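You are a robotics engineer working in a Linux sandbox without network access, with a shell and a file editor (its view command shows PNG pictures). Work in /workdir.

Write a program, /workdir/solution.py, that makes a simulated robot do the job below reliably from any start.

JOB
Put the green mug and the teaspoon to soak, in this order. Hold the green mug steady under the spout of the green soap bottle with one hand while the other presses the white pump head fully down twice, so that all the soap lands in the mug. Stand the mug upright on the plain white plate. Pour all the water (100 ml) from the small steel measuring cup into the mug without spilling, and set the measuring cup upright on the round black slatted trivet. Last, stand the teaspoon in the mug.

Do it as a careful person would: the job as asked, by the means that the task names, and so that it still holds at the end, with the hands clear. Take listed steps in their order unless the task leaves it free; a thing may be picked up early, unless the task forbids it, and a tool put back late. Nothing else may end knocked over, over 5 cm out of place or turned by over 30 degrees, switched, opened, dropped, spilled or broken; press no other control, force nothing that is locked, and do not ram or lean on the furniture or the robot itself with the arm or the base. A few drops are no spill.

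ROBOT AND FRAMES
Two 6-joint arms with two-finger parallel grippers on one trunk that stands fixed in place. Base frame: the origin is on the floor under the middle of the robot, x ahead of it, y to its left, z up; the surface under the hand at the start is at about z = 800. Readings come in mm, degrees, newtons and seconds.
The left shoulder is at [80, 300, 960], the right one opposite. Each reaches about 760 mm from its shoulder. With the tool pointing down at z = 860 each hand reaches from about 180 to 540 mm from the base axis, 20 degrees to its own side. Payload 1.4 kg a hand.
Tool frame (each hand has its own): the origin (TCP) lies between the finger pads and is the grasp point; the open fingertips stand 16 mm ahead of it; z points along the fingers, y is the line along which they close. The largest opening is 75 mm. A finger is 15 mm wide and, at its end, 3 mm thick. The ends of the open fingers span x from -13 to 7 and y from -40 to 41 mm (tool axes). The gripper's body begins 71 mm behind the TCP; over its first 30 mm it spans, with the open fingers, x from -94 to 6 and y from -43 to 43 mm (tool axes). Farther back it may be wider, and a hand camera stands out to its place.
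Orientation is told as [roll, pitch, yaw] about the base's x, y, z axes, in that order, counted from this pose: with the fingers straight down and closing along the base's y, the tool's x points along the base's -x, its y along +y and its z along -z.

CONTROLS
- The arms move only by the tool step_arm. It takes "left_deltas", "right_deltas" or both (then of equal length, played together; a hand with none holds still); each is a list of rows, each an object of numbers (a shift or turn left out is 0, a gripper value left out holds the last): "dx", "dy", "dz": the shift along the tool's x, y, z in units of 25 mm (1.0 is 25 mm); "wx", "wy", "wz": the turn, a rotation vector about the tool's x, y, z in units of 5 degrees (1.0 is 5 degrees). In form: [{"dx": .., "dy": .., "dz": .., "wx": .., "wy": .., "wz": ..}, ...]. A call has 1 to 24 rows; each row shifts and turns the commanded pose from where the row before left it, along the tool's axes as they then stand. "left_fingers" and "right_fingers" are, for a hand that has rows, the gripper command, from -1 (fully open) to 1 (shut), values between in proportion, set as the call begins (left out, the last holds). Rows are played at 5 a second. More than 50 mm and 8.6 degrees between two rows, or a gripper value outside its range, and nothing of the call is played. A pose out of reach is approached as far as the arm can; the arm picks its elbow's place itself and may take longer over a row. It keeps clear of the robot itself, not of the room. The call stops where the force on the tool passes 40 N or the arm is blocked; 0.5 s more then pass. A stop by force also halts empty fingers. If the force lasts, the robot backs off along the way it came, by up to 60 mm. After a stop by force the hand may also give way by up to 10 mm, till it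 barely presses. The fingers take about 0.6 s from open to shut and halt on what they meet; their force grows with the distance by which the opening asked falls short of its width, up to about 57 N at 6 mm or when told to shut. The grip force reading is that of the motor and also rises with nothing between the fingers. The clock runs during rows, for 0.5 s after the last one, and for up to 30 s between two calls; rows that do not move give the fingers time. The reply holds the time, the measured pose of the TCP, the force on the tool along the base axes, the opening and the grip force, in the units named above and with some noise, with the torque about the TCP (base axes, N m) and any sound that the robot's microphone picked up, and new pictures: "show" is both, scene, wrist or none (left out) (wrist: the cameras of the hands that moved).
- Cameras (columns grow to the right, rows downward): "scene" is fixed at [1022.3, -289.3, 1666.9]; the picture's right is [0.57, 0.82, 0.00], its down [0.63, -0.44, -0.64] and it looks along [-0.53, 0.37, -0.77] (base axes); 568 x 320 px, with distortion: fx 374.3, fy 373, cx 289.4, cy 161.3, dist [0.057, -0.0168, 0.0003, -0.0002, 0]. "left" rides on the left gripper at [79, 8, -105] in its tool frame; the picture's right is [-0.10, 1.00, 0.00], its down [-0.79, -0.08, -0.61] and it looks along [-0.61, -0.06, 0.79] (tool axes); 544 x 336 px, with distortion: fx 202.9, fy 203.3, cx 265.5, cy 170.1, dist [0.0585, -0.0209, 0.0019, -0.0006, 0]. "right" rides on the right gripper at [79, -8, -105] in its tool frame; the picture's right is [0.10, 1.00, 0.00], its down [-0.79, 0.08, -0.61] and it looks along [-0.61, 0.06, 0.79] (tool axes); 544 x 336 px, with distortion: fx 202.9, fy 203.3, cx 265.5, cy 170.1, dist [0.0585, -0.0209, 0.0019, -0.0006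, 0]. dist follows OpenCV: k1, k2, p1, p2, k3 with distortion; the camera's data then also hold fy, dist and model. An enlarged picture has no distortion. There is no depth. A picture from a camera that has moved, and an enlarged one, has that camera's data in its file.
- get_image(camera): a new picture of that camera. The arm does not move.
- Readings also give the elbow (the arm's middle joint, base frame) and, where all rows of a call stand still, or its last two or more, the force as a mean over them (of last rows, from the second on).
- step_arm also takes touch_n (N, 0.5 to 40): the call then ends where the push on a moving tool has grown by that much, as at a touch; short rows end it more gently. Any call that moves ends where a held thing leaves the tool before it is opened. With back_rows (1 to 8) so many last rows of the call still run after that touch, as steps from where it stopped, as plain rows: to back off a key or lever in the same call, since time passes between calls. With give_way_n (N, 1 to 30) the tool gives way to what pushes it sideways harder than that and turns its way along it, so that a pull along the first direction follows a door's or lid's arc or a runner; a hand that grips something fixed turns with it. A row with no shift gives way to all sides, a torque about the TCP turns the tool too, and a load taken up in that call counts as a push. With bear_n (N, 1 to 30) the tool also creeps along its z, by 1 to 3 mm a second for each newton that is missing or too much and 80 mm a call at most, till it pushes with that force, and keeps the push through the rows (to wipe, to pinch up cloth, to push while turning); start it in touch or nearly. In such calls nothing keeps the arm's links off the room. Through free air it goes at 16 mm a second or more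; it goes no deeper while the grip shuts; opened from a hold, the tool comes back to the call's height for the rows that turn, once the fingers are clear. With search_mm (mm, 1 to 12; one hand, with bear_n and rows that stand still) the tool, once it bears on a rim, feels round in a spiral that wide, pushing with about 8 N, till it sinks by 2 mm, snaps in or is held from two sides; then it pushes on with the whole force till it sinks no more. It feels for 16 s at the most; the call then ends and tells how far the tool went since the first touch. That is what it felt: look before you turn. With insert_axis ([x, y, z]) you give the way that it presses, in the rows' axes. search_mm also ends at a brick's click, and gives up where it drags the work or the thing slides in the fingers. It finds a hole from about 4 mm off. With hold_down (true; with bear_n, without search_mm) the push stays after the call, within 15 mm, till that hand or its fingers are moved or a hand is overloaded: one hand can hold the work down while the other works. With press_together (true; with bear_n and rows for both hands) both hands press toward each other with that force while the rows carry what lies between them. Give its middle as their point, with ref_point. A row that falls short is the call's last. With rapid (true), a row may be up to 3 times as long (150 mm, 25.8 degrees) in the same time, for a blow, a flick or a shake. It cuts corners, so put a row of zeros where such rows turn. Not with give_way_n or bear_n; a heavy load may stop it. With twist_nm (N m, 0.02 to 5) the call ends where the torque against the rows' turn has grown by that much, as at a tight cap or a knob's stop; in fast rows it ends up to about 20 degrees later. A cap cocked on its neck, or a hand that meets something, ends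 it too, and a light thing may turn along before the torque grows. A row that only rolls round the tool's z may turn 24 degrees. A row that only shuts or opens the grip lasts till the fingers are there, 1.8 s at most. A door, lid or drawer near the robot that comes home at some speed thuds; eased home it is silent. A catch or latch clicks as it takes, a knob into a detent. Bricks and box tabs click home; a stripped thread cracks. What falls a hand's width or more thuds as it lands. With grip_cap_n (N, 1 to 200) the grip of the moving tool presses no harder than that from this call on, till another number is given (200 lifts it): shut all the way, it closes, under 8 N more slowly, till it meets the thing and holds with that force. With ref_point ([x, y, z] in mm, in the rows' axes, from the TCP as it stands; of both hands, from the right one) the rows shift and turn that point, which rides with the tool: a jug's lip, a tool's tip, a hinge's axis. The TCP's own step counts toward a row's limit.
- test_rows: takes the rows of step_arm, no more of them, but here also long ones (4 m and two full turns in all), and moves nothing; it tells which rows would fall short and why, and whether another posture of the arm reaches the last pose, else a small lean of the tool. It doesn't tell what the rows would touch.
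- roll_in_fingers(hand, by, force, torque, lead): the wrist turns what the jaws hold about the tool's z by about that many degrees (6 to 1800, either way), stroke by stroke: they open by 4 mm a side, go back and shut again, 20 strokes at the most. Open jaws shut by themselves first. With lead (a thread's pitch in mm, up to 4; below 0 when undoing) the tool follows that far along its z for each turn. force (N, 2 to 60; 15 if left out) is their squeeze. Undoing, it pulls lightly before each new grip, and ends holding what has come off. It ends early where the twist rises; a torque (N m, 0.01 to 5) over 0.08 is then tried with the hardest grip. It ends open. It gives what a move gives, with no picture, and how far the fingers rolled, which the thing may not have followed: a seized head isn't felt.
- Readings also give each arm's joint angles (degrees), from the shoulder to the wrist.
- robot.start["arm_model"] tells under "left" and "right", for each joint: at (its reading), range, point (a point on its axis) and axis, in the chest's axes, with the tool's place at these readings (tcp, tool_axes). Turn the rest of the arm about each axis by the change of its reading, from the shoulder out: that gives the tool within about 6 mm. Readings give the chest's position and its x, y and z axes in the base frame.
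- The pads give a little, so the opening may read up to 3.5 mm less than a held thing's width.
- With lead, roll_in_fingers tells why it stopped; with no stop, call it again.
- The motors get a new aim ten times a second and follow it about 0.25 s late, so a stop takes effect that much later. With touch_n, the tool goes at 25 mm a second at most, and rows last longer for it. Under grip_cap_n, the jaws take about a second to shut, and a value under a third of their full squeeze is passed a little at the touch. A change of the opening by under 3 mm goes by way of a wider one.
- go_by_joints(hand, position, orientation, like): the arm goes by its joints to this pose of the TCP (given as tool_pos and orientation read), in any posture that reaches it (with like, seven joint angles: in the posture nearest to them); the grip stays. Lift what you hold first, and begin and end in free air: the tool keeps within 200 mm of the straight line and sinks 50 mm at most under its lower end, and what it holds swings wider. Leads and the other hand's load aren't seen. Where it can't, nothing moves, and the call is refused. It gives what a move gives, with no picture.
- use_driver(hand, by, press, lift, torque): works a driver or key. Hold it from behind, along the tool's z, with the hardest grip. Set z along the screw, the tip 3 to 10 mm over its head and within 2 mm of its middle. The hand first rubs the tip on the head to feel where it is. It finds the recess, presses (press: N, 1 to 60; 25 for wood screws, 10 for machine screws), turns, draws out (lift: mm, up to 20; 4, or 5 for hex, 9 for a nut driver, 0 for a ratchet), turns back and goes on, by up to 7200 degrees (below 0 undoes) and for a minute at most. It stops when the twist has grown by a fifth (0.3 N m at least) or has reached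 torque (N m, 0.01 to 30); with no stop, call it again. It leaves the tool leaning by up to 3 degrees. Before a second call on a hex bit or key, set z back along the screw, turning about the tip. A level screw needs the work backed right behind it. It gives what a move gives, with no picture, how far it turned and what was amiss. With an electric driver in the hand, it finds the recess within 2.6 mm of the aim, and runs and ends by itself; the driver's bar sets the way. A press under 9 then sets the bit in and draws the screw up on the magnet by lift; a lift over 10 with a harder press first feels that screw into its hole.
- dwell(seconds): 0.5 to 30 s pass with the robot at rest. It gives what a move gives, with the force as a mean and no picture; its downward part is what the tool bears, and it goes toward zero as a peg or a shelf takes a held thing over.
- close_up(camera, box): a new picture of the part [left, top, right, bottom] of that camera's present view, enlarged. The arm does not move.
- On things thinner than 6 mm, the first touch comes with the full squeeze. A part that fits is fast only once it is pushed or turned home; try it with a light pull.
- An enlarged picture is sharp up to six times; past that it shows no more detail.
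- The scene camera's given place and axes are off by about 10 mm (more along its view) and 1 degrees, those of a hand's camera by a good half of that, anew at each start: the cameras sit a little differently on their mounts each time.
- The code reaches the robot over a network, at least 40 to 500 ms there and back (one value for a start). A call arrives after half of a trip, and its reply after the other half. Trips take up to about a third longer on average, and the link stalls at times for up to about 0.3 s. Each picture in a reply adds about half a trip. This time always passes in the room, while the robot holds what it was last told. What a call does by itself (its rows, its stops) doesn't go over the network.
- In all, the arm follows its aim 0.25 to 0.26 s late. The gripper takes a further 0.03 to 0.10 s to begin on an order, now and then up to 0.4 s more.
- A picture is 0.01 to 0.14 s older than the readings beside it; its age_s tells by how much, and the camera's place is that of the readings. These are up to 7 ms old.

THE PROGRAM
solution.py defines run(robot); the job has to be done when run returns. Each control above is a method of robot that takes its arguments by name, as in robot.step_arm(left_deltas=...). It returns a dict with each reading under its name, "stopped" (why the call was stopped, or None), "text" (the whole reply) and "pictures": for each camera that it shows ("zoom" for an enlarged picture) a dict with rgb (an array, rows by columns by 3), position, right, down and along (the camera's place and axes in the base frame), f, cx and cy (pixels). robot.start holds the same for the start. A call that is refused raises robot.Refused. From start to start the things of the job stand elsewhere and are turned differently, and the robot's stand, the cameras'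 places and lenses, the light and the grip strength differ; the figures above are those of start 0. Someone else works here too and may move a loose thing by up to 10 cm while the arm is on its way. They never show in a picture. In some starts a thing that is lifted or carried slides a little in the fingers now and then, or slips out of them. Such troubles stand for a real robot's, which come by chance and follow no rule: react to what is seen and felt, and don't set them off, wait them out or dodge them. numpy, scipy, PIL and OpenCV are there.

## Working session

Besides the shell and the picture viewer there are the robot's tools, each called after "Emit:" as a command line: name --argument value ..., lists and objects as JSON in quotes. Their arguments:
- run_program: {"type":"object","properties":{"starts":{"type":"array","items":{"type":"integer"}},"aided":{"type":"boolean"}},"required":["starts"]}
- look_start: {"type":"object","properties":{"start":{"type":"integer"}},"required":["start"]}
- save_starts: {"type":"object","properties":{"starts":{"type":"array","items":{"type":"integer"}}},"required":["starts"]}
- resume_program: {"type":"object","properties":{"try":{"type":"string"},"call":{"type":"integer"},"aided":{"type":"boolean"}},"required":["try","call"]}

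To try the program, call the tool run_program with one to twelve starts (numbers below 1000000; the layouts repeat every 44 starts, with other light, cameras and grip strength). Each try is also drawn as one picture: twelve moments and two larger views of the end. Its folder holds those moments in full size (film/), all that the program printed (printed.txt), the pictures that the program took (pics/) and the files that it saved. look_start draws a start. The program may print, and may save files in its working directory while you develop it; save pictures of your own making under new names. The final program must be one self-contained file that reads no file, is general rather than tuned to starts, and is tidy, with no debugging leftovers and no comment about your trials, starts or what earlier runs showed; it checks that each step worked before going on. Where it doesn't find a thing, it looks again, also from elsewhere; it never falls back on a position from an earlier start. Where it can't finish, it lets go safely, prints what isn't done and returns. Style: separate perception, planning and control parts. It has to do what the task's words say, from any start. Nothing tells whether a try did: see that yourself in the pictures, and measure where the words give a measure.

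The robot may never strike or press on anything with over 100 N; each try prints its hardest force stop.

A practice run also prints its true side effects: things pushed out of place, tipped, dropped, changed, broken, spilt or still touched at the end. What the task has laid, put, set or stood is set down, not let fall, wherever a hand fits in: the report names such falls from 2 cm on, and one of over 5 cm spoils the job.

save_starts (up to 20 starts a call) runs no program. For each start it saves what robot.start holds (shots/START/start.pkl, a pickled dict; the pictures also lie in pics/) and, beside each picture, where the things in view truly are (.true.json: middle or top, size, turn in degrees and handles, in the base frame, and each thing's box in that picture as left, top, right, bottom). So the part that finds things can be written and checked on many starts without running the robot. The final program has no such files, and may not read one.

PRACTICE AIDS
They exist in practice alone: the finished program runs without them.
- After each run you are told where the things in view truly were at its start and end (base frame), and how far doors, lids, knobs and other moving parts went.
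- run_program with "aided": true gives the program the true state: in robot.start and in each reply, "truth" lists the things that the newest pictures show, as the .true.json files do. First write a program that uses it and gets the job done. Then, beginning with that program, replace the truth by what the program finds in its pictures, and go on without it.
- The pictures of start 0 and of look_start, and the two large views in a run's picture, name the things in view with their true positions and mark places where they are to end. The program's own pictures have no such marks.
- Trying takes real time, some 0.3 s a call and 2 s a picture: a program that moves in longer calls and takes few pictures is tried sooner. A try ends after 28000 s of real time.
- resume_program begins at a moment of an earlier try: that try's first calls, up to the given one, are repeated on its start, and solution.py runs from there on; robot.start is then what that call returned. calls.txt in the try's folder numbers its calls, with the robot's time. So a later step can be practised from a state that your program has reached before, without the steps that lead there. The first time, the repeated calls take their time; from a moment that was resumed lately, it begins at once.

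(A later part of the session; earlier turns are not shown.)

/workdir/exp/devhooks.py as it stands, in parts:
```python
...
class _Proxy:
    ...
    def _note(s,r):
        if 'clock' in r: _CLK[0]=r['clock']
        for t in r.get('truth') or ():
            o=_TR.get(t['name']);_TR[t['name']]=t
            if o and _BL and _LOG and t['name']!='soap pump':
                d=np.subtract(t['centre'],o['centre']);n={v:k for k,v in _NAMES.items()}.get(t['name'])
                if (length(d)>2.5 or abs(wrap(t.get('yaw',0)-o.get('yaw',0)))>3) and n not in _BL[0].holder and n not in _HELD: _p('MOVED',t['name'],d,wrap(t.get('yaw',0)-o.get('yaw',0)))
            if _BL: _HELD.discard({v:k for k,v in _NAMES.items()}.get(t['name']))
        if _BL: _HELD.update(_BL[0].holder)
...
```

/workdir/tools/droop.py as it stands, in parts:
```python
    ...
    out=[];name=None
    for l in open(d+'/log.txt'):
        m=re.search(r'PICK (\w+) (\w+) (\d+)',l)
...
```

Emit:
run_program --starts '[122,127,123,124,131,132,133,134,135,136,137,138]' --aided true

```text
start 122: the program ran to its end; ended at 863 s after 654 calls; force stops 0; side effects: none; picture: runs/041_start122/film.png
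truly, at the start (base frame, mm): mug middle [353.0, -166.0, 847.0], turned -18.0 degrees; soap pump middle [519.0, -150.0, 965.0], slid to -0.0 (shut 0.0, open 13.0); side plate middle [440.0, -350.0, 810.0], turned 90.0 degrees; measuring cup middle [374.0, 110.0, 826.0], turned 154.0 degrees; trivet middle [709.0, -26.0, 809.0], turned 84.0 degrees; teaspoon middle [554.0, 222.0, 807.0], turned -88.0 degrees; soap bottle middle [530.0, -150.0, 866.0], turned 0.0 degrees; kitchen roll middle [320.0, -600.0, 915.0], turned 90.0 degrees; small tray middle [717.0, -324.0, 810.0], turned 90.0 degrees; plastic cup middle [723.0, -374.0, 841.0], turned 65.0 degrees; measuring jug middle [730.0, 200.0, 872.0], turned 50.0 degrees
truly, at the end (base frame, mm): mug middle [463.0, -350.0, 854.0], turned 5.0 degrees; soap pump middle [519.0, -150.0, 965.0], slid to -0.0 (shut 0.0, open 13.0); side plate middle [440.0, -350.0, 810.0], turned 90.0 degrees; measuring cup middle [673.0, -4.0, 844.0], turned 150.0 degrees; trivet middle [709.0, -26.0, 809.0], turned 84.0 degrees; teaspoon middle [463.0, -344.0, 877.0], turned -144.0 degrees; kitchen roll middle [320.0, -600.0, 915.0], turned 90.0 degrees
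truly, parts that move: soap pump slides from 0 (shut) to 13 (open) mm: -0 at the start, -0 to 3.3 on the way, -0 at the end; thermometer button slides from 0 (shut) to 2 (open) mm: -0 at the start, -0 to -0 on the way, -0 at the end
teaspoon in the mug: no hand gets at the spoon
teaspoon in the mug: no hand gets at the spoon
teaspoon in the mug: no hand gets at the spoon
All done.

start 127: the program ran to its end; ended at 900 s after 599 calls; force stops 0; side effects: spilled 20 ml or g; something was spilt; picture: runs/041_start127/film.png
truly, at the start (base frame, mm): mug middle [285.0, -175.0, 847.0], turned 141.0 degrees; soap pump middle [469.0, -200.0, 965.0], slid to -0.0 (shut 0.0, open 13.0); side plate middle [329.0, -464.0, 810.0], turned -96.0 degrees; measuring cup middle [403.0, -10.0, 826.0], turned -2.0 degrees; trivet middle [671.0, -125.0, 809.0], turned 1.0 degrees; teaspoon middle [480.0, 180.0, 807.0], turned 89.0 degrees; soap bottle middle [480.0, -200.0, 866.0], turned 0.0 degrees; small tray middle [667.0, -374.0, 810.0], turned 90.0 degrees; plastic cup middle [673.0, -424.0, 841.0], turned 65.0 degrees; measuring jug middle [680.0, 150.0, 872.0], turned 50.0 degrees; kitchen roll middle [270.0, -650.0, 915.0], turned 90.0 degrees; probe thermometer middle [830.0, -390.0, 813.0], turned 86.0 degrees
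truly, at the end (base frame, mm): mug middle [328.0, -450.0, 854.0], turned 90.0 degrees; soap pump middle [469.0, -200.0, 965.0], slid to -0.0 (shut 0.0, open 13.0); side plate middle [329.0, -464.0, 810.0], turned -96.0 degrees; measuring cup middle [623.0, -114.0, 844.0], turned 180.0 degrees; trivet middle [671.0, -125.0, 809.0], turned 1.0 degrees; teaspoon middle [327.0, -488.0, 876.0], turned 81.0 degrees; kitchen roll middle [270.0, -650.0, 915.0], turned 90.0 degrees; soap bottle middle [480.0, -200.0, 866.0], turned 0.0 degrees
truly, parts that move: soap pump slides from 0 (shut) to 13 (open) mm: -0 at the start, -0 to 3.1 on the way, -0 at the end
soap in the mug: the mug slid in the fingers
water in the mug: the cup is no longer in the fingers
All done.

start 123: the program ran to its end; ended at 919 s after 855 calls; force stops 0; side effects: none; picture: runs/041_start123/film.png
truly, at the start (base frame, mm): mug middle [580.0, -216.0, 847.0], turned -132.0 degrees; soap pump middle [756.0, -93.0, 965.0], slid to -0.0 (shut 0.0, open 13.0); side plate middle [785.0, -382.0, 810.0], turned -23.0 degrees; measuring cup middle [403.0, -39.0, 826.0], turned 176.0 degrees; trivet middle [815.0, 138.0, 809.0], turned 59.0 degrees; teaspoon middle [531.0, 77.0, 807.0], turned 39.0 degrees; measuring jug middle [658.0, 304.0, 872.0], turned 95.0 degrees; soap bottle middle [764.0, -85.0, 866.0], turned 45.0 degrees
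truly, at the end (base frame, mm): mug middle [774.0, -382.0, 854.0], turned 179.0 degrees; soap pump middle [756.0, -93.0, 965.0], slid to -0.0 (shut 0.0, open 13.0); side plate middle [785.0, -382.0, 810.0], turned -23.0 degrees; measuring cup middle [735.0, 147.0, 844.0], turned 180.0 degrees; trivet middle [815.0, 138.0, 809.0], turned 58.0 degrees; teaspoon middle [816.0, -369.0, 880.0], turned -140.0 degrees
truly, parts that move: soap pump slides from 0 (shut) to 13 (open) mm: -0 at the start, -0 to 2.8 on the way, -0 at the end
soap in the mug: the mug is no longer in the fingers
water in the mug: the right arm was stopped: stopped in row 9 (right hand): the held thing left the tool; the commanded pose is now the measured one
All done.

start 124: the program ran to its end; ended at 560 s after 548 calls; force stops 0; side effects: none; picture: runs/041_start124/film.png
truly, at the start (base frame, mm): mug middle [459.0, 131.0, 847.0], turned -79.0 degrees; soap pump middle [569.0, 100.0, 965.0], slid to -0.0 (shut 0.0, open 13.0); side plate middle [382.0, -112.0, 810.0], turned -113.0 degrees; measuring cup middle [415.0, 328.0, 826.0], turned -142.0 degrees; trivet middle [785.0, 222.0, 809.0], turned -180.0 degrees; teaspoon middle [594.0, 399.0, 807.0], turned 173.0 degrees; kitchen roll middle [370.0, -350.0, 915.0], turned 90.0 degrees; soap bottle middle [580.0, 100.0, 866.0], turned 0.0 degrees; plastic cup middle [773.0, -124.0, 841.0], turned 65.0 degrees; measuring jug middle [780.0, 450.0, 872.0], turned 50.0 degrees; frying pan middle [736.0, -316.0, 840.0], turned 109.0 degrees; small tray middle [767.0, -74.0, 810.0], turned 90.0 degrees
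truly, at the end (base frame, mm): mug middle [369.0, -127.0, 854.0], turned -134.0 degrees; soap pump middle [569.0, 100.0, 965.0], slid to -0.0 (shut 0.0, open 13.0); side plate middle [382.0, -112.0, 810.0], turned -114.0 degrees; measuring cup middle [744.0, 221.0, 844.0], turned 180.0 degrees; trivet middle [785.0, 222.0, 809.0], turned -180.0 degrees; teaspoon middle [379.0, -137.0, 877.0], turned 91.0 degrees; kitchen roll middle [370.0, -350.0, 915.0], turned 90.0 degrees; skimmer middle [400.0, -650.0, 809.0], turned 90.0 degrees
truly, parts that move: soap pump slides from 0 (shut) to 13 (open) mm: -0 at the start, -0 to 3.1 on the way, -0 at the end
water in the mug: the cup is no longer in the fingers
All done.

start 131: the program ran to its end; ended at 511 s after 485 calls; force stops 0; side effects: none; picture: runs/041_start131/film.png
truly, at the start (base frame, mm): mug middle [372.0, 100.0, 847.0], turned 177.0 degrees; soap pump middle [519.0, 50.0, 965.0], slid to -0.0 (shut 0.0, open 13.0); side plate middle [347.0, -183.0, 810.0], turned 27.0 degrees; measuring cup middle [390.0, 405.0, 826.0], turned 86.0 degrees; trivet middle [721.0, 150.0, 809.0], turned 23.0 degrees; teaspoon middle [550.0, 412.0, 807.0], turned 138.0 degrees; kitchen roll middle [320.0, -400.0, 915.0], turned 90.0 degrees; soap bottle middle [530.0, 50.0, 866.0], turned 0.0 degrees; frying pan middle [686.0, -366.0, 840.0], turned 109.0 degrees; measuring jug middle [730.0, 400.0, 872.0], turned 50.0 degrees; plastic cup middle [723.0, -174.0, 841.0], turned 65.0 degrees; small tray middle [717.0, -124.0, 810.0], turned 90.0 degrees; skimmer middle [350.0, -700.0, 809.0], turned 90.0 degrees; tongs middle [485.0, -705.0, 815.0], turned 90.0 degrees
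truly, at the end (base frame, mm): mug middle [335.0, -183.0, 854.0], turned 180.0 degrees; soap pump middle [519.0, 50.0, 965.0], slid to -0.0 (shut 0.0, open 13.0); side plate middle [347.0, -183.0, 810.0], turned 27.0 degrees; measuring cup middle [692.0, 170.0, 844.0], turned 151.0 degrees; trivet middle [721.0, 150.0, 809.0], turned 23.0 degrees; teaspoon middle [349.0, -199.0, 874.0], turned 81.0 degrees; kitchen roll middle [320.0, -400.0, 915.0], turned 90.0 degrees; skimmer middle [350.0, -700.0, 809.0], turned 90.0 degrees
truly, parts that move: soap pump slides from 0 (shut) to 13 (open) mm: -0 at the start, -0 to 3.5 on the way, -0 at the end; thermometer button slides from 0 (shut) to 2 (open) mm: -0 at the start, -0 to -0 on the way, -0 at the end
All done.

start 132: the program ran to its end; ended at 489 s after 460 calls; force stops 0; side effects: none; picture: runs/041_start132/film.png
truly, at the start (base frame, mm): mug middle [494.0, 59.0, 847.0], turned 109.0 degrees; soap pump middle [619.0, 50.0, 965.0], slid to -0.0 (shut 0.0, open 13.0); side plate middle [461.0, -190.0, 810.0], turned 28.0 degrees; measuring cup middle [497.0, 198.0, 826.0], turned 165.0 degrees; trivet middle [770.0, 180.0, 809.0], turned 90.0 degrees; teaspoon middle [632.0, 191.0, 807.0], turned -105.0 degrees; kitchen roll middle [420.0, -400.0, 915.0], turned 90.0 degrees; frying pan middle [786.0, -366.0, 840.0], turned 109.0 degrees; plastic cup middle [823.0, -174.0, 841.0], turned 65.0 degrees; soap bottle middle [630.0, 50.0, 866.0], turned 0.0 degrees; small tray middle [817.0, -124.0, 810.0], turned 90.0 degrees; skimmer middle [450.0, -700.0, 809.0], turned 90.0 degrees; measuring jug middle [830.0, 400.0, 872.0], turned 50.0 degrees
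truly, at the end (base frame, mm): mug middle [443.0, -170.0, 854.0], turned 134.0 degrees; soap pump middle [619.0, 50.0, 965.0], slid to -0.0 (shut 0.0, open 13.0); side plate middle [461.0, -190.0, 810.0], turned 28.0 degrees; measuring cup middle [696.0, 156.0, 844.0], turned -178.0 degrees; trivet middle [770.0, 180.0, 809.0], turned 90.0 degrees; teaspoon middle [456.0, -181.0, 883.0], turned -41.0 degrees; kitchen roll middle [420.0, -400.0, 915.0], turned 90.0 degrees
truly, parts that move: soap pump slides from 0 (shut) to 13 (open) mm: -0 at the start, -0 to 2.5 on the way, -0 at the end; thermometer button slides from 0 (shut) to 2 (open) mm: -0 at the start, -0 to -0 on the way, -0 at the end
All done.

start 133: the program ran to its end; ended at 817 s after 605 calls; force stops 0; side effects: none; picture: runs/041_start133/film.png
truly, at the start (base frame, mm): mug middle [313.0, -251.0, 847.0], turned 129.0 degrees; soap pump middle [519.0, -250.0, 965.0], slid to -0.0 (shut 0.0, open 13.0); side plate middle [329.0, -475.0, 810.0], turned 24.0 degrees; measuring cup middle [304.0, 42.0, 826.0], turned 138.0 degrees; trivet middle [727.0, -155.0, 809.0], turned 93.0 degrees; teaspoon middle [576.0, 59.0, 807.0], turned -68.0 degrees; soap bottle middle [530.0, -250.0, 866.0], turned 0.0 degrees; small tray middle [717.0, -424.0, 810.0], turned 90.0 degrees; plastic cup middle [723.0, -474.0, 841.0], turned 65.0 degrees; measuring jug middle [730.0, 100.0, 872.0], turned 50.0 degrees; kitchen roll middle [320.0, -700.0, 915.0], turned 90.0 degrees
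truly, at the end (base frame, mm): mug middle [328.0, -461.0, 854.0], turned 90.0 degrees; soap pump middle [519.0, -249.0, 965.0], slid to -0.0 (shut 0.0, open 13.0); side plate middle [329.0, -475.0, 810.0], turned 24.0 degrees; measuring cup middle [686.0, -155.0, 844.0], turned 179.0 degrees; trivet middle [727.0, -155.0, 809.0], turned 93.0 degrees; teaspoon middle [349.0, -475.0, 877.0], turned -173.0 degrees; kitchen roll middle [320.0, -700.0, 915.0], turned 90.0 degrees; soap bottle middle [530.0, -250.0, 866.0], turned -3.0 degrees
truly, parts that move: soap pump slides from 0 (shut) to 13 (open) mm: -0 at the start, -0 to 4.4 on the way, -0 at the end; thermometer button slides from 0 (shut) to 2 (open) mm: -0 at the start, -0 to -0 on the way, -0 at the end
measuring cup on the trivet: the cup needs another way
teaspoon in the mug: the spoon is gone from its place
All done.

start 134: the program ran to its end; ended at 736 s after 694 calls; force stops 0; side effects: none; picture: runs/041_start134/film.png
truly, at the start (base frame, mm): mug middle [635.0, -73.0, 847.0], turned -35.0 degrees; soap pump middle [756.0, 49.0, 965.0], slid to -0.0 (shut 0.0, open 13.0); side plate middle [767.0, -198.0, 810.0], turned 135.0 degrees; measuring cup middle [500.0, 139.0, 826.0], turned 144.0 degrees; trivet middle [771.0, 247.0, 809.0], turned 135.0 degrees; teaspoon middle [535.0, 295.0, 807.0], turned 141.0 degrees; measuring jug middle [658.0, 445.0, 872.0], turned 95.0 degrees; soap bottle middle [764.0, 57.0, 866.0], turned 45.0 degrees
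truly, at the end (base frame, mm): mug middle [751.0, -198.0, 854.0], turned -180.0 degrees; soap pump middle [756.0, 49.0, 965.0], slid to -0.0 (shut 0.0, open 13.0); side plate middle [767.0, -198.0, 810.0], turned 135.0 degrees; measuring cup middle [735.0, 235.0, 844.0], turned -165.0 degrees; trivet middle [771.0, 247.0, 809.0], turned 135.0 degrees; teaspoon middle [780.0, -179.0, 878.0], turned -116.0 degrees
truly, parts that move: soap pump slides from 0 (shut) to 13 (open) mm: -0 at the start, -0 to 2 on the way, -0 at the end; thermometer button slides from 0 (shut) to 2 (open) mm: -0 at the start, -0 to -0 on the way, -0 at the end
All done.

start 135: the program ran to its end; ended at 883 s after 654 calls; force stops 0; side effects: none; picture: runs/041_start135/film.png
truly, at the start (base frame, mm): mug middle [415.0, 80.0, 847.0], turned 176.0 degrees; soap pump middle [569.0, 0.0, 965.0], slid to -0.0 (shut 0.0, open 13.0); side plate middle [405.0, -227.0, 810.0], turned 114.0 degrees; measuring cup middle [478.0, 280.0, 826.0], turned 94.0 degrees; trivet middle [754.0, 113.0, 809.0], turned -75.0 degrees; teaspoon middle [617.0, 338.0, 807.0], turned 61.0 degrees; kitchen roll middle [370.0, -450.0, 915.0], turned 90.0 degrees; soap bottle middle [580.0, 0.0, 866.0], turned 0.0 degrees; measuring jug middle [780.0, 350.0, 872.0], turned 50.0 degrees; plastic cup middle [773.0, -224.0, 841.0], turned 65.0 degrees; small tray middle [767.0, -174.0, 810.0], turned 90.0 degrees; frying pan middle [736.0, -416.0, 840.0], turned 109.0 degrees
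truly, at the end (base frame, mm): mug middle [395.0, -215.0, 854.0], turned 147.0 degrees; soap pump middle [569.0, 0.0, 965.0], slid to -0.0 (shut 0.0, open 13.0); side plate middle [405.0, -227.0, 810.0], turned 114.0 degrees; measuring cup middle [720.0, 125.0, 844.0], turned 165.0 degrees; trivet middle [754.0, 113.0, 809.0], turned -75.0 degrees; teaspoon middle [427.0, -207.0, 879.0], turned -136.0 degrees; kitchen roll middle [370.0, -450.0, 915.0], turned 90.0 degrees
truly, parts that move: soap pump slides from 0 (shut) to 13 (open) mm: -0 at the start, -0 to 2.1 on the way, -0 at the end; thermometer button slides from 0 (shut) to 2 (open) mm: -0 at the start, -0 to -0 on the way, -0 at the end
soap in the mug: the mug needs another way
teaspoon in the mug: the left arm was stopped: stopped in row 12 (left hand): the held thing left the tool; the commanded pose is now the measured one
teaspoon in the mug: the right arm was stopped: stopped in row 8 (right hand): the held thing left the tool; the commanded pose is now the measured one
All done.

start 136: the program ran to its end; ended at 841 s after 591 calls; force stops 0; side effects: none; picture: runs/041_start136/film.png
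truly, at the start (base frame, mm): mug middle [561.0, -152.0, 847.0], turned -130.0 degrees; soap pump middle [756.0, -22.0, 965.0], slid to -0.0 (shut 0.0, open 13.0); side plate middle [768.0, -304.0, 810.0], turned -48.0 degrees; measuring cup middle [477.0, 1.0, 826.0], turned 152.0 degrees; trivet middle [771.0, 177.0, 809.0], turned 135.0 degrees; teaspoon middle [557.0, 140.0, 807.0], turned 11.0 degrees; measuring jug middle [658.0, 375.0, 872.0], turned 95.0 degrees
truly, at the end (base frame, mm): mug middle [757.0, -304.0, 854.0], turned -180.0 degrees; soap pump middle [756.0, -22.0, 965.0], slid to -0.0 (shut 0.0, open 13.0); side plate middle [768.0, -304.0, 810.0], turned -48.0 degrees; measuring cup middle [731.0, 185.0, 844.0], turned 164.0 degrees; trivet middle [771.0, 177.0, 809.0], turned 135.0 degrees; teaspoon middle [794.0, -315.0, 877.0], turned 154.0 degrees
truly, parts that move: soap pump slides from 0 (shut) to 13 (open) mm: -0 at the start, -0 to 2.8 on the way, -0 at the end
soap in the mug: the mug has been moved
All done.

start 137: the program ran to its end; ended at 1016 s after 933 calls; force stops 0; side effects: none; picture: runs/041_start137/film.png
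truly, at the start (base frame, mm): mug middle [468.0, -238.0, 847.0], turned -114.0 degrees; soap pump middle [569.0, -300.0, 965.0], slid to -0.0 (shut 0.0, open 13.0); side plate middle [383.0, -484.0, 810.0], turned -137.0 degrees; measuring cup middle [386.0, -48.0, 826.0], turned -103.0 degrees; trivet middle [775.0, -182.0, 809.0], turned 176.0 degrees; teaspoon middle [583.0, -67.0, 807.0], turned -81.0 degrees; soap bottle middle [580.0, -300.0, 866.0], turned 0.0 degrees; small tray middle [767.0, -474.0, 810.0], turned 90.0 degrees; plastic cup middle [773.0, -524.0, 841.0], turned 65.0 degrees
truly, at the end (base frame, mm): mug middle [406.0, -484.0, 854.0], turned 0.0 degrees; soap pump middle [569.0, -300.0, 965.0], slid to -0.0 (shut 0.0, open 13.0); side plate middle [383.0, -484.0, 810.0], turned -137.0 degrees; measuring cup middle [720.0, -184.0, 844.0], turned 180.0 degrees; trivet middle [775.0, -182.0, 809.0], turned 176.0 degrees; teaspoon middle [411.0, -480.0, 878.0], turned -175.0 degrees; kitchen roll middle [370.0, -750.0, 915.0], turned 90.0 degrees
truly, parts that move: soap pump slides from 0 (shut) to 13 (open) mm: -0 at the start, -0 to 3.4 on the way, -0 at the end
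soap in the mug: the mug has been moved
soap in the mug: the mug has been moved
soap in the mug: the right arm was stopped: stopped in row 9 (right hand): the held thing left the tool; the commanded pose is now the measured one
soap in the mug: the mug needs another way
soap in the mug: the mug slid in the fingers
soap in the mug: the mug has been moved
teaspoon in the mug: the spoon is no longer in the fingers
All done.

start 138: the program ran to its end; ended at 717 s after 560 calls; force stops 0; side effects: none; picture: runs/041_start138/film.png
truly, at the start (base frame, mm): mug middle [406.0, 105.0, 847.0], turned 135.0 degrees; soap pump middle [569.0, 100.0, 965.0], slid to -0.0 (shut 0.0, open 13.0); side plate middle [438.0, -86.0, 810.0], turned -90.0 degrees; measuring cup middle [422.0, 374.0, 826.0], turned -36.0 degrees; trivet middle [777.0, 222.0, 809.0], turned -86.0 degrees; teaspoon middle [621.0, 301.0, 807.0], turned 86.0 degrees; kitchen roll middle [370.0, -350.0, 915.0], turned 90.0 degrees; soap bottle middle [580.0, 100.0, 866.0], turned 0.0 degrees; plastic cup middle [773.0, -124.0, 841.0], turned 65.0 degrees; measuring jug middle [780.0, 450.0, 872.0], turned 50.0 degrees; frying pan middle [736.0, -316.0, 840.0], turned 109.0 degrees; small tray middle [767.0, -74.0, 810.0], turned 90.0 degrees; skimmer middle [400.0, -650.0, 809.0], turned 90.0 degrees
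truly, at the end (base frame, mm): mug middle [440.0, -70.0, 854.0], turned 90.0 degrees; soap pump middle [569.0, 100.0, 965.0], slid to -0.0 (shut 0.0, open 13.0); side plate middle [438.0, -86.0, 810.0], turned -90.0 degrees; measuring cup middle [725.0, 213.0, 844.0], turned 179.0 degrees; trivet middle [777.0, 222.0, 809.0], turned -86.0 degrees; teaspoon middle [440.0, -109.0, 877.0], turned 89.0 degrees; kitchen roll middle [370.0, -350.0, 915.0], turned 90.0 degrees; skimmer middle [400.0, -650.0, 809.0], turned 90.0 degrees
truly, parts that move: soap pump slides from 0 (shut) to 13 (open) mm: -0 at the start, -0 to 2.4 on the way, -0 at the end; thermometer button slides from 0 (shut) to 2 (open) mm: -0 at the start, -0 to -0 on the way, -0 at the end
All done.
```

```bash
cd /workdir; grep -H SHORT runs/041_*/log.txt | cut -c1-230 | head; grep -H MOVED runs/041_*/log.txt | sed -E 's/ +/ /g; s#runs/041_##; s#/log.txt##' | cut -c1-110; grep -B9 -A22 "TROUBLE the cup is no longer" runs/041_start127/log.txt | sed -E 's/ +/ /g'| cut -c1-170
```

```text
start122: 162.7 MOVED mug [-2. -1. 1.] -5.0
start122: 314.9 MOVED mug [ 2. 1. -2.] 5.0
start122: 505.8 MOVED spatula [52. 11. 1.] 3.0
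start122: 507.0 MOVED spatula [-52. -11. -1.] -3.0
start122: 507.0 MOVED spatula [52. 11. 1.] 3.0
start122: 507.0 MOVED spatula [-52. -11. -1.] -3.0
start122: 507.0 MOVED spatula [52. 11. 1.] 3.0
start122: 507.0 MOVED spatula [-52. -11. -1.] -3.0
start122: 507.0 MOVED spatula [52. 11. 1.] 3.0
start122: 556.1 MOVED spatula [-52. -11. -1.] -3.0
start122: 556.1 MOVED spatula [52. 11. 1.] 3.0
start122: 557.4 MOVED spatula [-52. -11. -1.] -3.0
start122: 557.4 MOVED spatula [52. 11. 1.] 3.0
start122: 557.4 MOVED spatula [-52. -11. -1.] -3.0
start122: 557.4 MOVED spatula [52. 11. 1.] 3.0
start122: 557.4 MOVED spatula [-52. -11. -1.] -3.0
start122: 557.4 MOVED spatula [52. 11. 1.] 3.0
start122: 572.4 MOVED spatula [-52. -11. -1.] -3.0
start122: 572.4 MOVED spatula [52. 11. 1.] 3.0
start122: 573.6 MOVED spatula [-52. -11. -1.] -3.0
start122: 573.6 MOVED spatula [52. 11. 1.] 3.0
start122: 573.6 MOVED spatula [-52. -11. -1.] -3.0
start122: 573.6 MOVED spatula [52. 11. 1.] 3.0
start122: 573.6 MOVED spatula [-52. -11. -1.] -3.0
start122: 573.6 MOVED spatula [52. 11. 1.] 3.0
start122: 577.1 MOVED spatula [-52. -11. -1.] -3.0
start122: 577.1 MOVED spatula [52. 11. 1.] 3.0
start122: 578.3 MOVED spatula [-52. -11. -1.] -3.0
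start122: 578.3 MOVED spatula [52. 11. 1.] 3.0
start122: 578.3 MOVED spatula [-52. -11. -1.] -3.0
start122: 578.3 MOVED spatula [52. 11. 1.] 3.0
start122: 578.3 MOVED spatula [-52. -11. -1.] -3.0
start122: 578.3 MOVED spatula [52. 11. 1.] 3.0
start122: 614.4 MOVED spatula [-52. -11. -1.] -3.0
start122: 674.0 MOVED spatula [52. 11. 1.] 3.0
start122: 675.2 MOVED spatula [-52. -11. -1.] -3.0
start122: 675.2 MOVED spatula [52. 11. 1.] 3.0
start122: 675.2 MOVED spatula [-52. -11. -1.] -3.0
start122: 675.2 MOVED spatula [52. 11. 1.] 3.0
start122: 675.2 MOVED spatula [-52. -11. -1.] -3.0
start122: 675.2 MOVED spatula [52. 11. 1.] 3.0
start122: 678.4 MOVED spatula [-52. -11. -1.] -3.0
start122: 714.0 MOVED spatula [52. 11. 1.] 3.0
start122: 715.3 MOVED spatula [-52. -11. -1.] -3.0
start122: 715.3 MOVED spatula [52. 11. 1.] 3.0
start122: 715.3 MOVED spatula [-52. -11. -1.] -3.0
start122: 715.3 MOVED spatula [52. 11. 1.] 3.0
start122: 715.3 MOVED spatula [-52. -11. -1.] -3.0
start122: 715.3 MOVED spatula [52. 11. 1.] 3.0
start122: 775.4 MOVED teaspoon [-8. 0. 0.] -1.0
start123: 419.2 MOVED mug [-2. -1. -4.] 0.0
start123: 504.1 MOVED mug [-3. 0. -4.] 1.0
start123: 673.8 MOVED measuring cup [ -2. 0. -11.] -1.0
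start123: 805.6 MOVED teaspoon [-1. 0. -3.] -1.0
start124: 250.4 MOVED mug [ 2. -2. 0.] 0.0
start124: 423.9 MOVED measuring cup [-1. 0. -5.] 0.0
start124: 456.4 MOVED teaspoon [0. 3. 0.] 1.0
start127: 189.5 MOVED mug [-4. 1. -8.] 2.0
start127: 437.4 MOVED mug [ 0. 3. -4.] 0.0
start127: 751.7 MOVED spatula [52. 11. 1.] 3.0
start127: 751.7 MOVED spatula [-52. -11. -1.] -3.0
start127: 751.7 MOVED spatula [52. 11. 1.] 3.0
start127: 753.7 MOVED spatula [-52. -11. -1.] -3.0
start127: 753.7 MOVED spatula [52. 11. 1.] 3.0
start127: 753.7 MOVED spatula [-52. -11. -1.] -3.0
start127: 753.7 MOVED spatula [52. 11. 1.] 3.0
start127: 755.4 MOVED spatula [-52. -11. -1.] -3.0
start127: 755.4 MOVED spatula [52. 11. 1.] 3.0
start127: 756.9 MOVED spatula [-52. -11. -1.] -3.0
start127: 756.9 MOVED spatula [52. 11. 1.] 3.0
start127: 756.9 MOVED spatula [-52. -11. -1.] -3.0
start127: 756.9 MOVED spatula [52. 11. 1.] 3.0
start127: 756.9 MOVED spatula [-52. -11. -1.] -3.0
start127: 756.9 MOVED spatula [52. 11. 1.] 3.0
start127: 756.9 MOVED spatula [-52. -11. -1.] -3.0
start127: 756.9 MOVED spatula [52. 11. 1.] 3.0
start127: 761.6 MOVED spatula [-52. -11. -1.] -3.0
start127: 761.6 MOVED spatula [52. 11. 1.] 3.0
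start127: 761.6 MOVED spatula [-52. -11. -1.] -3.0
start127: 761.6 MOVED spatula [52. 11. 1.] 3.0
start127: 766.1 MOVED spatula [-52. -11. -1.] -3.0
start127: 766.1 MOVED spatula [52. 11. 1.] 3.0
start127: 766.1 MOVED spatula [-52. -11. -1.] -3.0
start127: 766.1 MOVED spatula [52. 11. 1.] 3.0
start127: 768.3 MOVED spatula [-52. -11. -1.] -3.0
start127: 768.3 MOVED spatula [52. 11. 1.] 3.0
start127: 770.6 MOVED spatula [-52. -11. -1.] -3.0
start127: 770.6 MOVED spatula [52. 11. 1.] 3.0
start127: 770.6 MOVED spatula [-52. -11. -1.] -3.0
start127: 770.6 MOVED spatula [52. 11. 1.] 3.0
start127: 773.8 MOVED spatula [-52. -11. -1.] -3.0
start127: 820.7 MOVED teaspoon [5. 0. 0.] -7.0
start131: 137.5 MOVED mug [3. 3. 1.] 0.0
start131: 425.5 MOVED measuring cup [-1. 2. -7.] 0.0
start131: 459.8 MOVED teaspoon [ 1. -1. 4.] 1.0
start132: 247.1 MOVED mug [-1. 2. -3.] -1.0
start133: 483.4 MOVED measuring cup [ 4. 1. -7.] 2.0
start133: 546.7 MOVED spatula [52. 11. 1.] 3.0
start133: 546.7 MOVED spatula [-52. -11. -1.] -3.0
start133: 546.7 MOVED spatula [52. 11. 1.] 3.0
start133: 548.9 MOVED spatula [-52. -11. -1.] -3.0
start133: 548.9 MOVED spatula [52. 11. 1.] 3.0
start133: 548.9 MOVED spatula [-52. -11. -1.] -3.0
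start133: 548.9 MOVED spatula [52. 11. 1.] 3.0
start133: 550.8 MOVED spatula [-52. -11. -1.] -3.0
start133: 550.8 MOVED spatula [52. 11. 1.] 3.0
start133: 550.8 MOVED spatula [-52. -11. -1.] -3.0
start133: 550.8 MOVED spatula [52. 11. 1.] 3.0
start133: 552.3 MOVED spatula [-52. -11. -1.] -3.0
start133: 552.3 MOVED spatula [52. 11. 1.] 3.0
start133: 553.6 MOVED spatula [-52. -11. -1.] -3.0
start133: 553.6 MOVED spatula [52. 11. 1.] 3.0
start133: 553.6 MOVED spatula [-52. -11. -1.] -3.0
start133: 553.6 MOVED spatula [52. 11. 1.] 3.0
start133: 553.6 MOVED spatula [-52. -11. -1.] -3.0
start133: 553.6 MOVED spatula [52. 11. 1.] 3.0
start133: 553.6 MOVED spatula [-52. -11. -1.] -3.0
start133: 553.6 MOVED spatula [52. 11. 1.] 3.0
start133: 557.6 MOVED spatula [-52. -11. -1.] -3.0
start133: 557.6 MOVED spatula [52. 11. 1.] 3.0
start133: 557.6 MOVED spatula [-52. -11. -1.] -3.0
start133: 557.6 MOVED spatula [52. 11. 1.] 3.0
start133: 559.6 MOVED spatula [-52. -11. -1.] -3.0
start133: 559.6 MOVED spatula [52. 11. 1.] 3.0
start133: 559.6 MOVED spatula [-52. -11. -1.] -3.0
start133: 559.6 MOVED spatula [52. 11. 1.] 3.0
start133: 561.5 MOVED spatula [-52. -11. -1.] -3.0
start133: 561.5 MOVED spatula [52. 11. 1.] 3.0
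start133: 561.5 MOVED spatula [-52. -11. -1.] -3.0
start133: 561.5 MOVED spatula [52. 11. 1.] 3.0
start133: 565.8 MOVED spatula [-52. -11. -1.] -3.0
start133: 565.8 MOVED spatula [52. 11. 1.] 3.0
start133: 565.8 MOVED spatula [-52. -11. -1.] -3.0
start133: 565.8 MOVED spatula [52. 11. 1.] 3.0
start133: 567.8 MOVED spatula [-52. -11. -1.] -3.0
start133: 567.8 MOVED spatula [52. 11. 1.] 3.0
start133: 570.0 MOVED spatula [-52. -11. -1.] -3.0
start133: 570.0 MOVED spatula [52. 11. 1.] 3.0
start133: 570.0 MOVED spatula [-52. -11. -1.] -3.0
start133: 570.0 MOVED spatula [52. 11. 1.] 3.0
start133: 572.7 MOVED spatula [-52. -11. -1.] -3.0
start133: 572.7 MOVED spatula [52. 11. 1.] 3.0
start133: 574.0 MOVED spatula [-52. -11. -1.] -3.0
start133: 574.0 MOVED spatula [52. 11. 1.] 3.0
start133: 574.0 MOVED spatula [-52. -11. -1.] -3.0
start133: 574.0 MOVED spatula [52. 11. 1.] 3.0
start133: 574.0 MOVED spatula [-52. -11. -1.] -3.0
start133: 574.0 MOVED spatula [52. 11. 1.] 3.0
start133: 579.2 MOVED spatula [-52. -11. -1.] -3.0
start133: 654.4 MOVED teaspoon [ 0. 0. -5.] 0.0
start133: 677.5 MOVED teaspoon [-94. 23. 0.] 1.0
start134: 157.7 MOVED mug [ 0. -8. -1.] -1.0
start134: 619.9 MOVED teaspoon [-1. -3. 0.] 1.0
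start134: 644.0 MOVED teaspoon [ 0. -1. -3.] -1.0
start134: 683.2 MOVED teaspoon [-5. -3. 0.] 5.0
start135: 353.1 MOVED mug [-4. 5. -8.] -1.0
start135: 561.7 MOVED teaspoon [-12. 4. 0.] 10.0
start135: 645.4 MOVED teaspoon [-3. 1. 0.] -9.0
start136: 156.1 MOVED mug [ 84. -53. 0.] 3.0
start137: 105.8 MOVED mug [-76. -17. 0.] 0.0
start137: 404.5 MOVED mug [ 0. 3. -3.] 1.0
start137: 454.7 MOVED mug [ -5. 14. -13.] 13.0
start137: 723.8 MOVED mug [ 2. 0. -3.] 0.0
start137: 837.8 MOVED measuring cup [ 0. 1. -3.] 1.0
start137: 873.4 MOVED teaspoon [-4. 0. 1.] -8.0
start137: 897.4 MOVED teaspoon [ 1. 0. -3.] 0.0
start137: 920.2 MOVED teaspoon [-3. 1. 0.] 0.0
start138: 521.3 MOVED measuring cup [ 1. 2. -2.] -1.0
start138: 571.2 MOVED teaspoon [-5. 0. 0.] 0.0
 571.8 settled right miss 1.5 W -0.1
 573.2 view 78 right jug:0.55/0.9/0 cup:0.81/0.7/0 
 573.2 view 79 scene bottle:0.72/1.0/0 cup:0.79/0.7/0 spoon:0.76/0.8/0 
 573.2 check right {'cup': True} | cup err[ 3 -1 0] y0 tilt 0/0
 577.0 step r 2 [344.3 -74. 841. ] w 43.6 F [0.4 0. 2.6] 
 577.0 settled right miss 1.8 W -0.2
 579.3 step r 6 [343.8 -73.8 840.3] w 16.8 F [ 3. -0.6 0.5] 
 582.3 step r 7 [344.5 -73.8 846.5] w 16.8 F [ 1.9 0.3 -4.1] 
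 585.5 step r 9 [351.5 -69.6 902.2] w 0.0 F [-0.3 0.8 -2.6] 
 585.5 TROUBLE the cup is no longer in the fingers
 585.5 RECOVER 79
 587.9 step r 6 [351.4 -68.6 903.3] w 20.0 F [ 1. 0.2 -2.1] 
 591.5 step r 9 [345. -73. 955.] w 20.0 F [-0.7 1.2 -2.6] 
 591.5 route right 2 m26 gaps [60. 60.] to [-39. -33.7 100.5 68.2 2.9 2.9]
 595.4 step r 11 [ 356.4 -267.7 1093.2] w 20.0 F [ 1. 0.6 -1.6] 
 599.4 step r 13 [ 227.7 -427.4 1131.6] w 20.0 F [ 0.8 0.6 -1.7] 
 599.4 find scene cup True 0.82/0.9 err[ 2 -1 0] y0 tilt 0/0
 599.4 look_at [361.9 -40.9 800. ]
 599.4 route left 1 m26 gaps [60. 28.1] to [-28.9 23.4 106.1 14.6 -41.3 -39.7]
 613.5 step l 23 [412.2 3.1 893.9] w 43.6 F [-2.3 1.1 1.1] 
 614.9 view 80 left cup:0.82/0.9/0,0.82/0.9/0,0.67/1.0/1 bottle:0.79/0.7/0 trivet:0.77/0.8/2 plate:?-0.24/0.7/2 mug:?0.60/0.3/4 
 614.9 route left 1 m26 gaps [28.5 60. ] to [ 39. -33.7 100.5 68.2 -2.9 -2.9]
 622.2 step l 23 [ 231.7 430.7 1130.1] w 43.6 F [ 2. 0. -0.9] 
 624.7 step r 6 [ 227.5 -427.6 1132.7] w 44.0 F [ 1. -0.9 -0.8] 
 624.7 route right 2 m26 gaps [60. 26.4] to [ 25.8 -0.7 130.8 19.5 27.1 35.3]
 629.9 step r 17 [ 419.4 -124.8 1000.4] w 44.0 F [ 1.8 -1.3 2.4] 
 632.2 step r 5 [ 397.7 -115.9 965.9] w 44.0 F [-3.6 -2.3 -1.3] 
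 633.6 view 81 right bottle:?0.60/0.3/1,?0.61/0.3/2 trivet:?0.70/0.3/0,?0.85/0.3/1 jug:0.52/0.8/0 cup:0.91/0.5/1 
 633.6 view 82 scene bottle:0.75/1.0/0 cup:0.90/1.0/0 spoon:0.79/0.7/0 
 633.6 check right {'cup': True} | cup err[ 2 -1 0] y0 tilt 0/0
 638.7 step r 7 [ 333.3 -108.6 892.8] w 44.0 F [ 1.3 -0.9 2.7] 
 638.7 PICK cup right 3 [0.5 0.5 0.6] [0. 0. 0.]
```

```bash
cd /workdir; sed -i "s/t\['name'\]!='soap pump'/t['name'] not in('soap pump','spatula')/" exp/devhooks.py; grep -n " 58[2-7]\.[0-9] s" runs/041_start127/calls.txt; for r in 041_start124 039_start125; do t=$(grep -m1 "TROUBLE the cup is no longer" runs/$r/log.txt | awk '{print $1}'); echo $r $t; grep " $t s" runs/$r/calls.txt; grep -B3 -A3 -m1 "TROUBLE the cup is no longer" runs/$r/log.txt | sed -E 's/ +/ /g'| cut -c1-120; done
cat > solution.py <<'E'
import cv2,numpy as np
def run(robot):
    sd='right' if robot.start['right_gripper_width']<5 else 'left'
    print(robot.start[sd+'_tool_pos'],robot.start[sd+'_gripper_width'])
    r=robot.dwell(seconds=1.0);print([t for t in r.get('truth',[]) if 'cup' in t['name']],r['text'][-200:])
    a=robot.get_image(camera=sd);p=a['pictures'][sd];cv2.imwrite('hand.png',p['rgb'][...,::-1]);print([t for t in a.get('truth',[]) if 'measuring cup' in t['name']])
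    s=robot.get_image(camera='scene')['pictures']['scene'];d=np.array(robot.start[sd+'_tool_pos'])-s['position']
    u=s['cx']+s['f']*(d@s['right'])/(d@s['along']);v=s['cy']+s['f']*(d@s['down'])/(d@s['along'])
    z=robot.close_up(camera='scene',box=[int(u-60),int(v-25),int(u+60),int(v+45)]);cv2.imwrite('zoom.png',z['pictures']['zoom']['rgb'][...,::-1])
E
```

```text
376:376 582.3 s step_arm
377:377 582.7 s test_rows
378:378 585.5 s step_arm
379:379 587.9 s step_arm
041_start124 290.0
257 290.0 s step_arm
 285.5 step l 6 [391.3 308.1 842.1] w 16.6 F [-0.9 -0.6 0.5] 
 287.3 step l 6 [391.4 309.4 846.5] w 16.6 F [ 0.2 -0.5 -3.7] 
 290.0 step l 10 [400. 308. 899.1] w 0.0 F [ 0.2 -0.1 -2.8] 
 290.0 TROUBLE the cup is no longer in the fingers
 290.0 RECOVER 51
 292.0 step l 6 [400.4 308.1 900.2] w 20.0 F [ 0.2 -0.5 -2.2] 
 294.5 step l 9 [392.5 309.1 946.8] w 20.0 F [ 0.8 0.3 -2.6] 
039_start125 290.6
185 290.6 s step_arm
 286.1 step l 6 [264.6 150.5 839.5] w 16.6 F [-1.4 1.2 1. ] 
 288.0 step l 6 [264.4 151.1 845. ] w 16.6 F [ 0.6 1.3 -4.3] 
 290.6 step l 10 [271.8 147.7 896. ] w 0.0 F [ 2.1 -1.8 -1.5] 
 290.6 TROUBLE the cup is no longer in the fingers
 290.6 RECOVER 53
 292.7 step l 6 [272.1 146.6 898. ] w 20.0 F [ 1.6 -1.3 -0.1] 
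 295.2 step l 8 [265.8 153.2 948.5] w 20.0 F [ 0.4 0.3 -3.1] 
```

Emit:
resume_program --try "runs/041_start127" --call 378 --aided true

```text
start 127: the program ran to its end; ended at 590 s after 4 calls; force stops 0; side effects: spilled 20 ml or g; something was spilt; picture: runs/042_start127/film.png
truly, at the start (base frame, mm): mug middle [285.0, -175.0, 847.0], turned 141.0 degrees; soap pump middle [469.0, -200.0, 965.0], slid to -0.0 (shut 0.0, open 13.0); side plate middle [329.0, -464.0, 810.0], turned -96.0 degrees; measuring cup middle [403.0, -10.0, 826.0], turned -2.0 degrees; trivet middle [671.0, -125.0, 809.0], turned 1.0 degrees; teaspoon middle [480.0, 180.0, 807.0], turned 89.0 degrees; soap bottle middle [480.0, -200.0, 866.0], turned 0.0 degrees; small tray middle [667.0, -374.0, 810.0], turned 90.0 degrees; plastic cup middle [673.0, -424.0, 841.0], turned 65.0 degrees; measuring jug middle [680.0, 150.0, 872.0], turned 50.0 degrees; kitchen roll middle [270.0, -650.0, 915.0], turned 90.0 degrees; probe thermometer middle [830.0, -390.0, 813.0], turned 86.0 degrees
truly, at the end (base frame, mm): mug middle [328.0, -450.0, 854.0], turned 90.0 degrees; soap pump middle [469.0, -200.0, 965.0], slid to -0.0 (shut 0.0, open 13.0); side plate middle [329.0, -464.0, 810.0], turned -96.0 degrees; measuring cup middle [346.0, -81.0, 826.0], turned -108.0 degrees; trivet middle [671.0, -125.0, 809.0], turned 1.0 degrees; teaspoon middle [480.0, 180.0, 807.0], turned 89.0 degrees; soap bottle middle [480.0, -200.0, 866.0], turned 0.0 degrees; measuring jug middle [680.0, 150.0, 872.0], turned 50.0 degrees; small tray middle [667.0, -374.0, 810.0], turned 90.0 degrees
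truly, parts that move: soap pump slides from 0 (shut) to 13 (open) mm: -0 at the start, -0 to 3.1 on the way, -0 at the end
[351.6, -69.6, 902.1] 0.0
[{'name': 'measuring cup', 'centre': [346.0, -81.0, 826.0], 'size': [165.0, 78.0, 52.0], 'yaw': -108.0, 'tilt': 0, 'foot_top_z': [800.0, 852.0], 'handles': [[330.0, -128.0, 850.0]]}] .5
right_joint angles: [26.7, 1.7, 0.0, 132.5, 5.1, 55.2, -33.4]
right_elbow: [85.3, -286.9, 1224.0]
chest position: [-0.1, -0.1, 960.2]
chest axes: [[1.0, 0.0, 0.0], [0.0, 1.0, 0.0], [0.0, 0.0, 1.0]]
[{'name': 'measuring cup', 'centre': [346.0, -81.0, 826.0], 'size': [165.0, 78.0, 52.0], 'yaw': -108.0, 'tilt': 0, 'foot_top_z': [800.0, 852.0], 'handles': [[330.0, -128.0, 850.0]]}]
```

Emit:
resume_program --try "runs/041_start124" --call 257 --aided true

```text
start 124: the program ran to its end; ended at 292 s after 4 calls; force stops 0; side effects: none; picture: runs/043_start124/film.png
truly, at the start (base frame, mm): mug middle [459.0, 131.0, 847.0], turned -79.0 degrees; soap pump middle [569.0, 100.0, 965.0], slid to -0.0 (shut 0.0, open 13.0); side plate middle [382.0, -112.0, 810.0], turned -113.0 degrees; measuring cup middle [415.0, 328.0, 826.0], turned -142.0 degrees; trivet middle [785.0, 222.0, 809.0], turned -180.0 degrees; teaspoon middle [594.0, 399.0, 807.0], turned 173.0 degrees; kitchen roll middle [370.0, -350.0, 915.0], turned 90.0 degrees; soap bottle middle [580.0, 100.0, 866.0], turned 0.0 degrees; plastic cup middle [773.0, -124.0, 841.0], turned 65.0 degrees; measuring jug middle [780.0, 450.0, 872.0], turned 50.0 degrees; frying pan middle [736.0, -316.0, 840.0], turned 109.0 degrees; small tray middle [767.0, -74.0, 810.0], turned 90.0 degrees
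truly, at the end (base frame, mm): mug middle [369.0, -127.0, 854.0], turned -134.0 degrees; soap pump middle [569.0, 100.0, 965.0], slid to -0.0 (shut 0.0, open 13.0); side plate middle [382.0, -112.0, 810.0], turned -114.0 degrees; measuring cup middle [402.0, 309.0, 826.0], turned -135.0 degrees; trivet middle [785.0, 222.0, 809.0], turned -180.0 degrees; teaspoon middle [594.0, 399.0, 807.0], turned 173.0 degrees; soap bottle middle [580.0, 100.0, 866.0], turned 0.0 degrees; kitchen roll middle [370.0, -350.0, 915.0], turned 90.0 degrees; measuring jug middle [780.0, 450.0, 872.0], turned 50.0 degrees; skimmer middle [400.0, -650.0, 809.0], turned 90.0 degrees
truly, parts that move: soap pump slides from 0 (shut) to 13 (open) mm: -0 at the start, -0 to 3.1 on the way, -0 at the end
[227.4, -432.8, 1127.5] 0.0
[{'name': 'measuring cup', 'centre': [402.0, 309.0, 826.0], 'size': [165.0, 78.0, 52.0], 'yaw': -135.0, 'tilt': 0, 'foot_top_z': [800.0, 852.0], 'handles': [[367.0, 275.0, 850.0]]}] ight_joint angles: [-39.8, -33.4, 0.0, 100.7, 68.5, 87.4, -2.7]
right_elbow: [-36.1, -220.0, 1179.9]
chest position: [-0.1, -0.0, 960.1]
chest axes: [[1.0, 0.0, 0.0], [0.0, 1.0, 0.0], [0.0, 0.0, 1.0]]
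[{'name': 'measuring cup', 'centre': [402.0, 309.0, 826.0], 'size': [165.0, 78.0, 52.0], 'yaw': -135.0, 'tilt': 0, 'foot_top_z': [800.0, 852.0], 'handles': [[367.0, 275.0, 850.0]]}]
```

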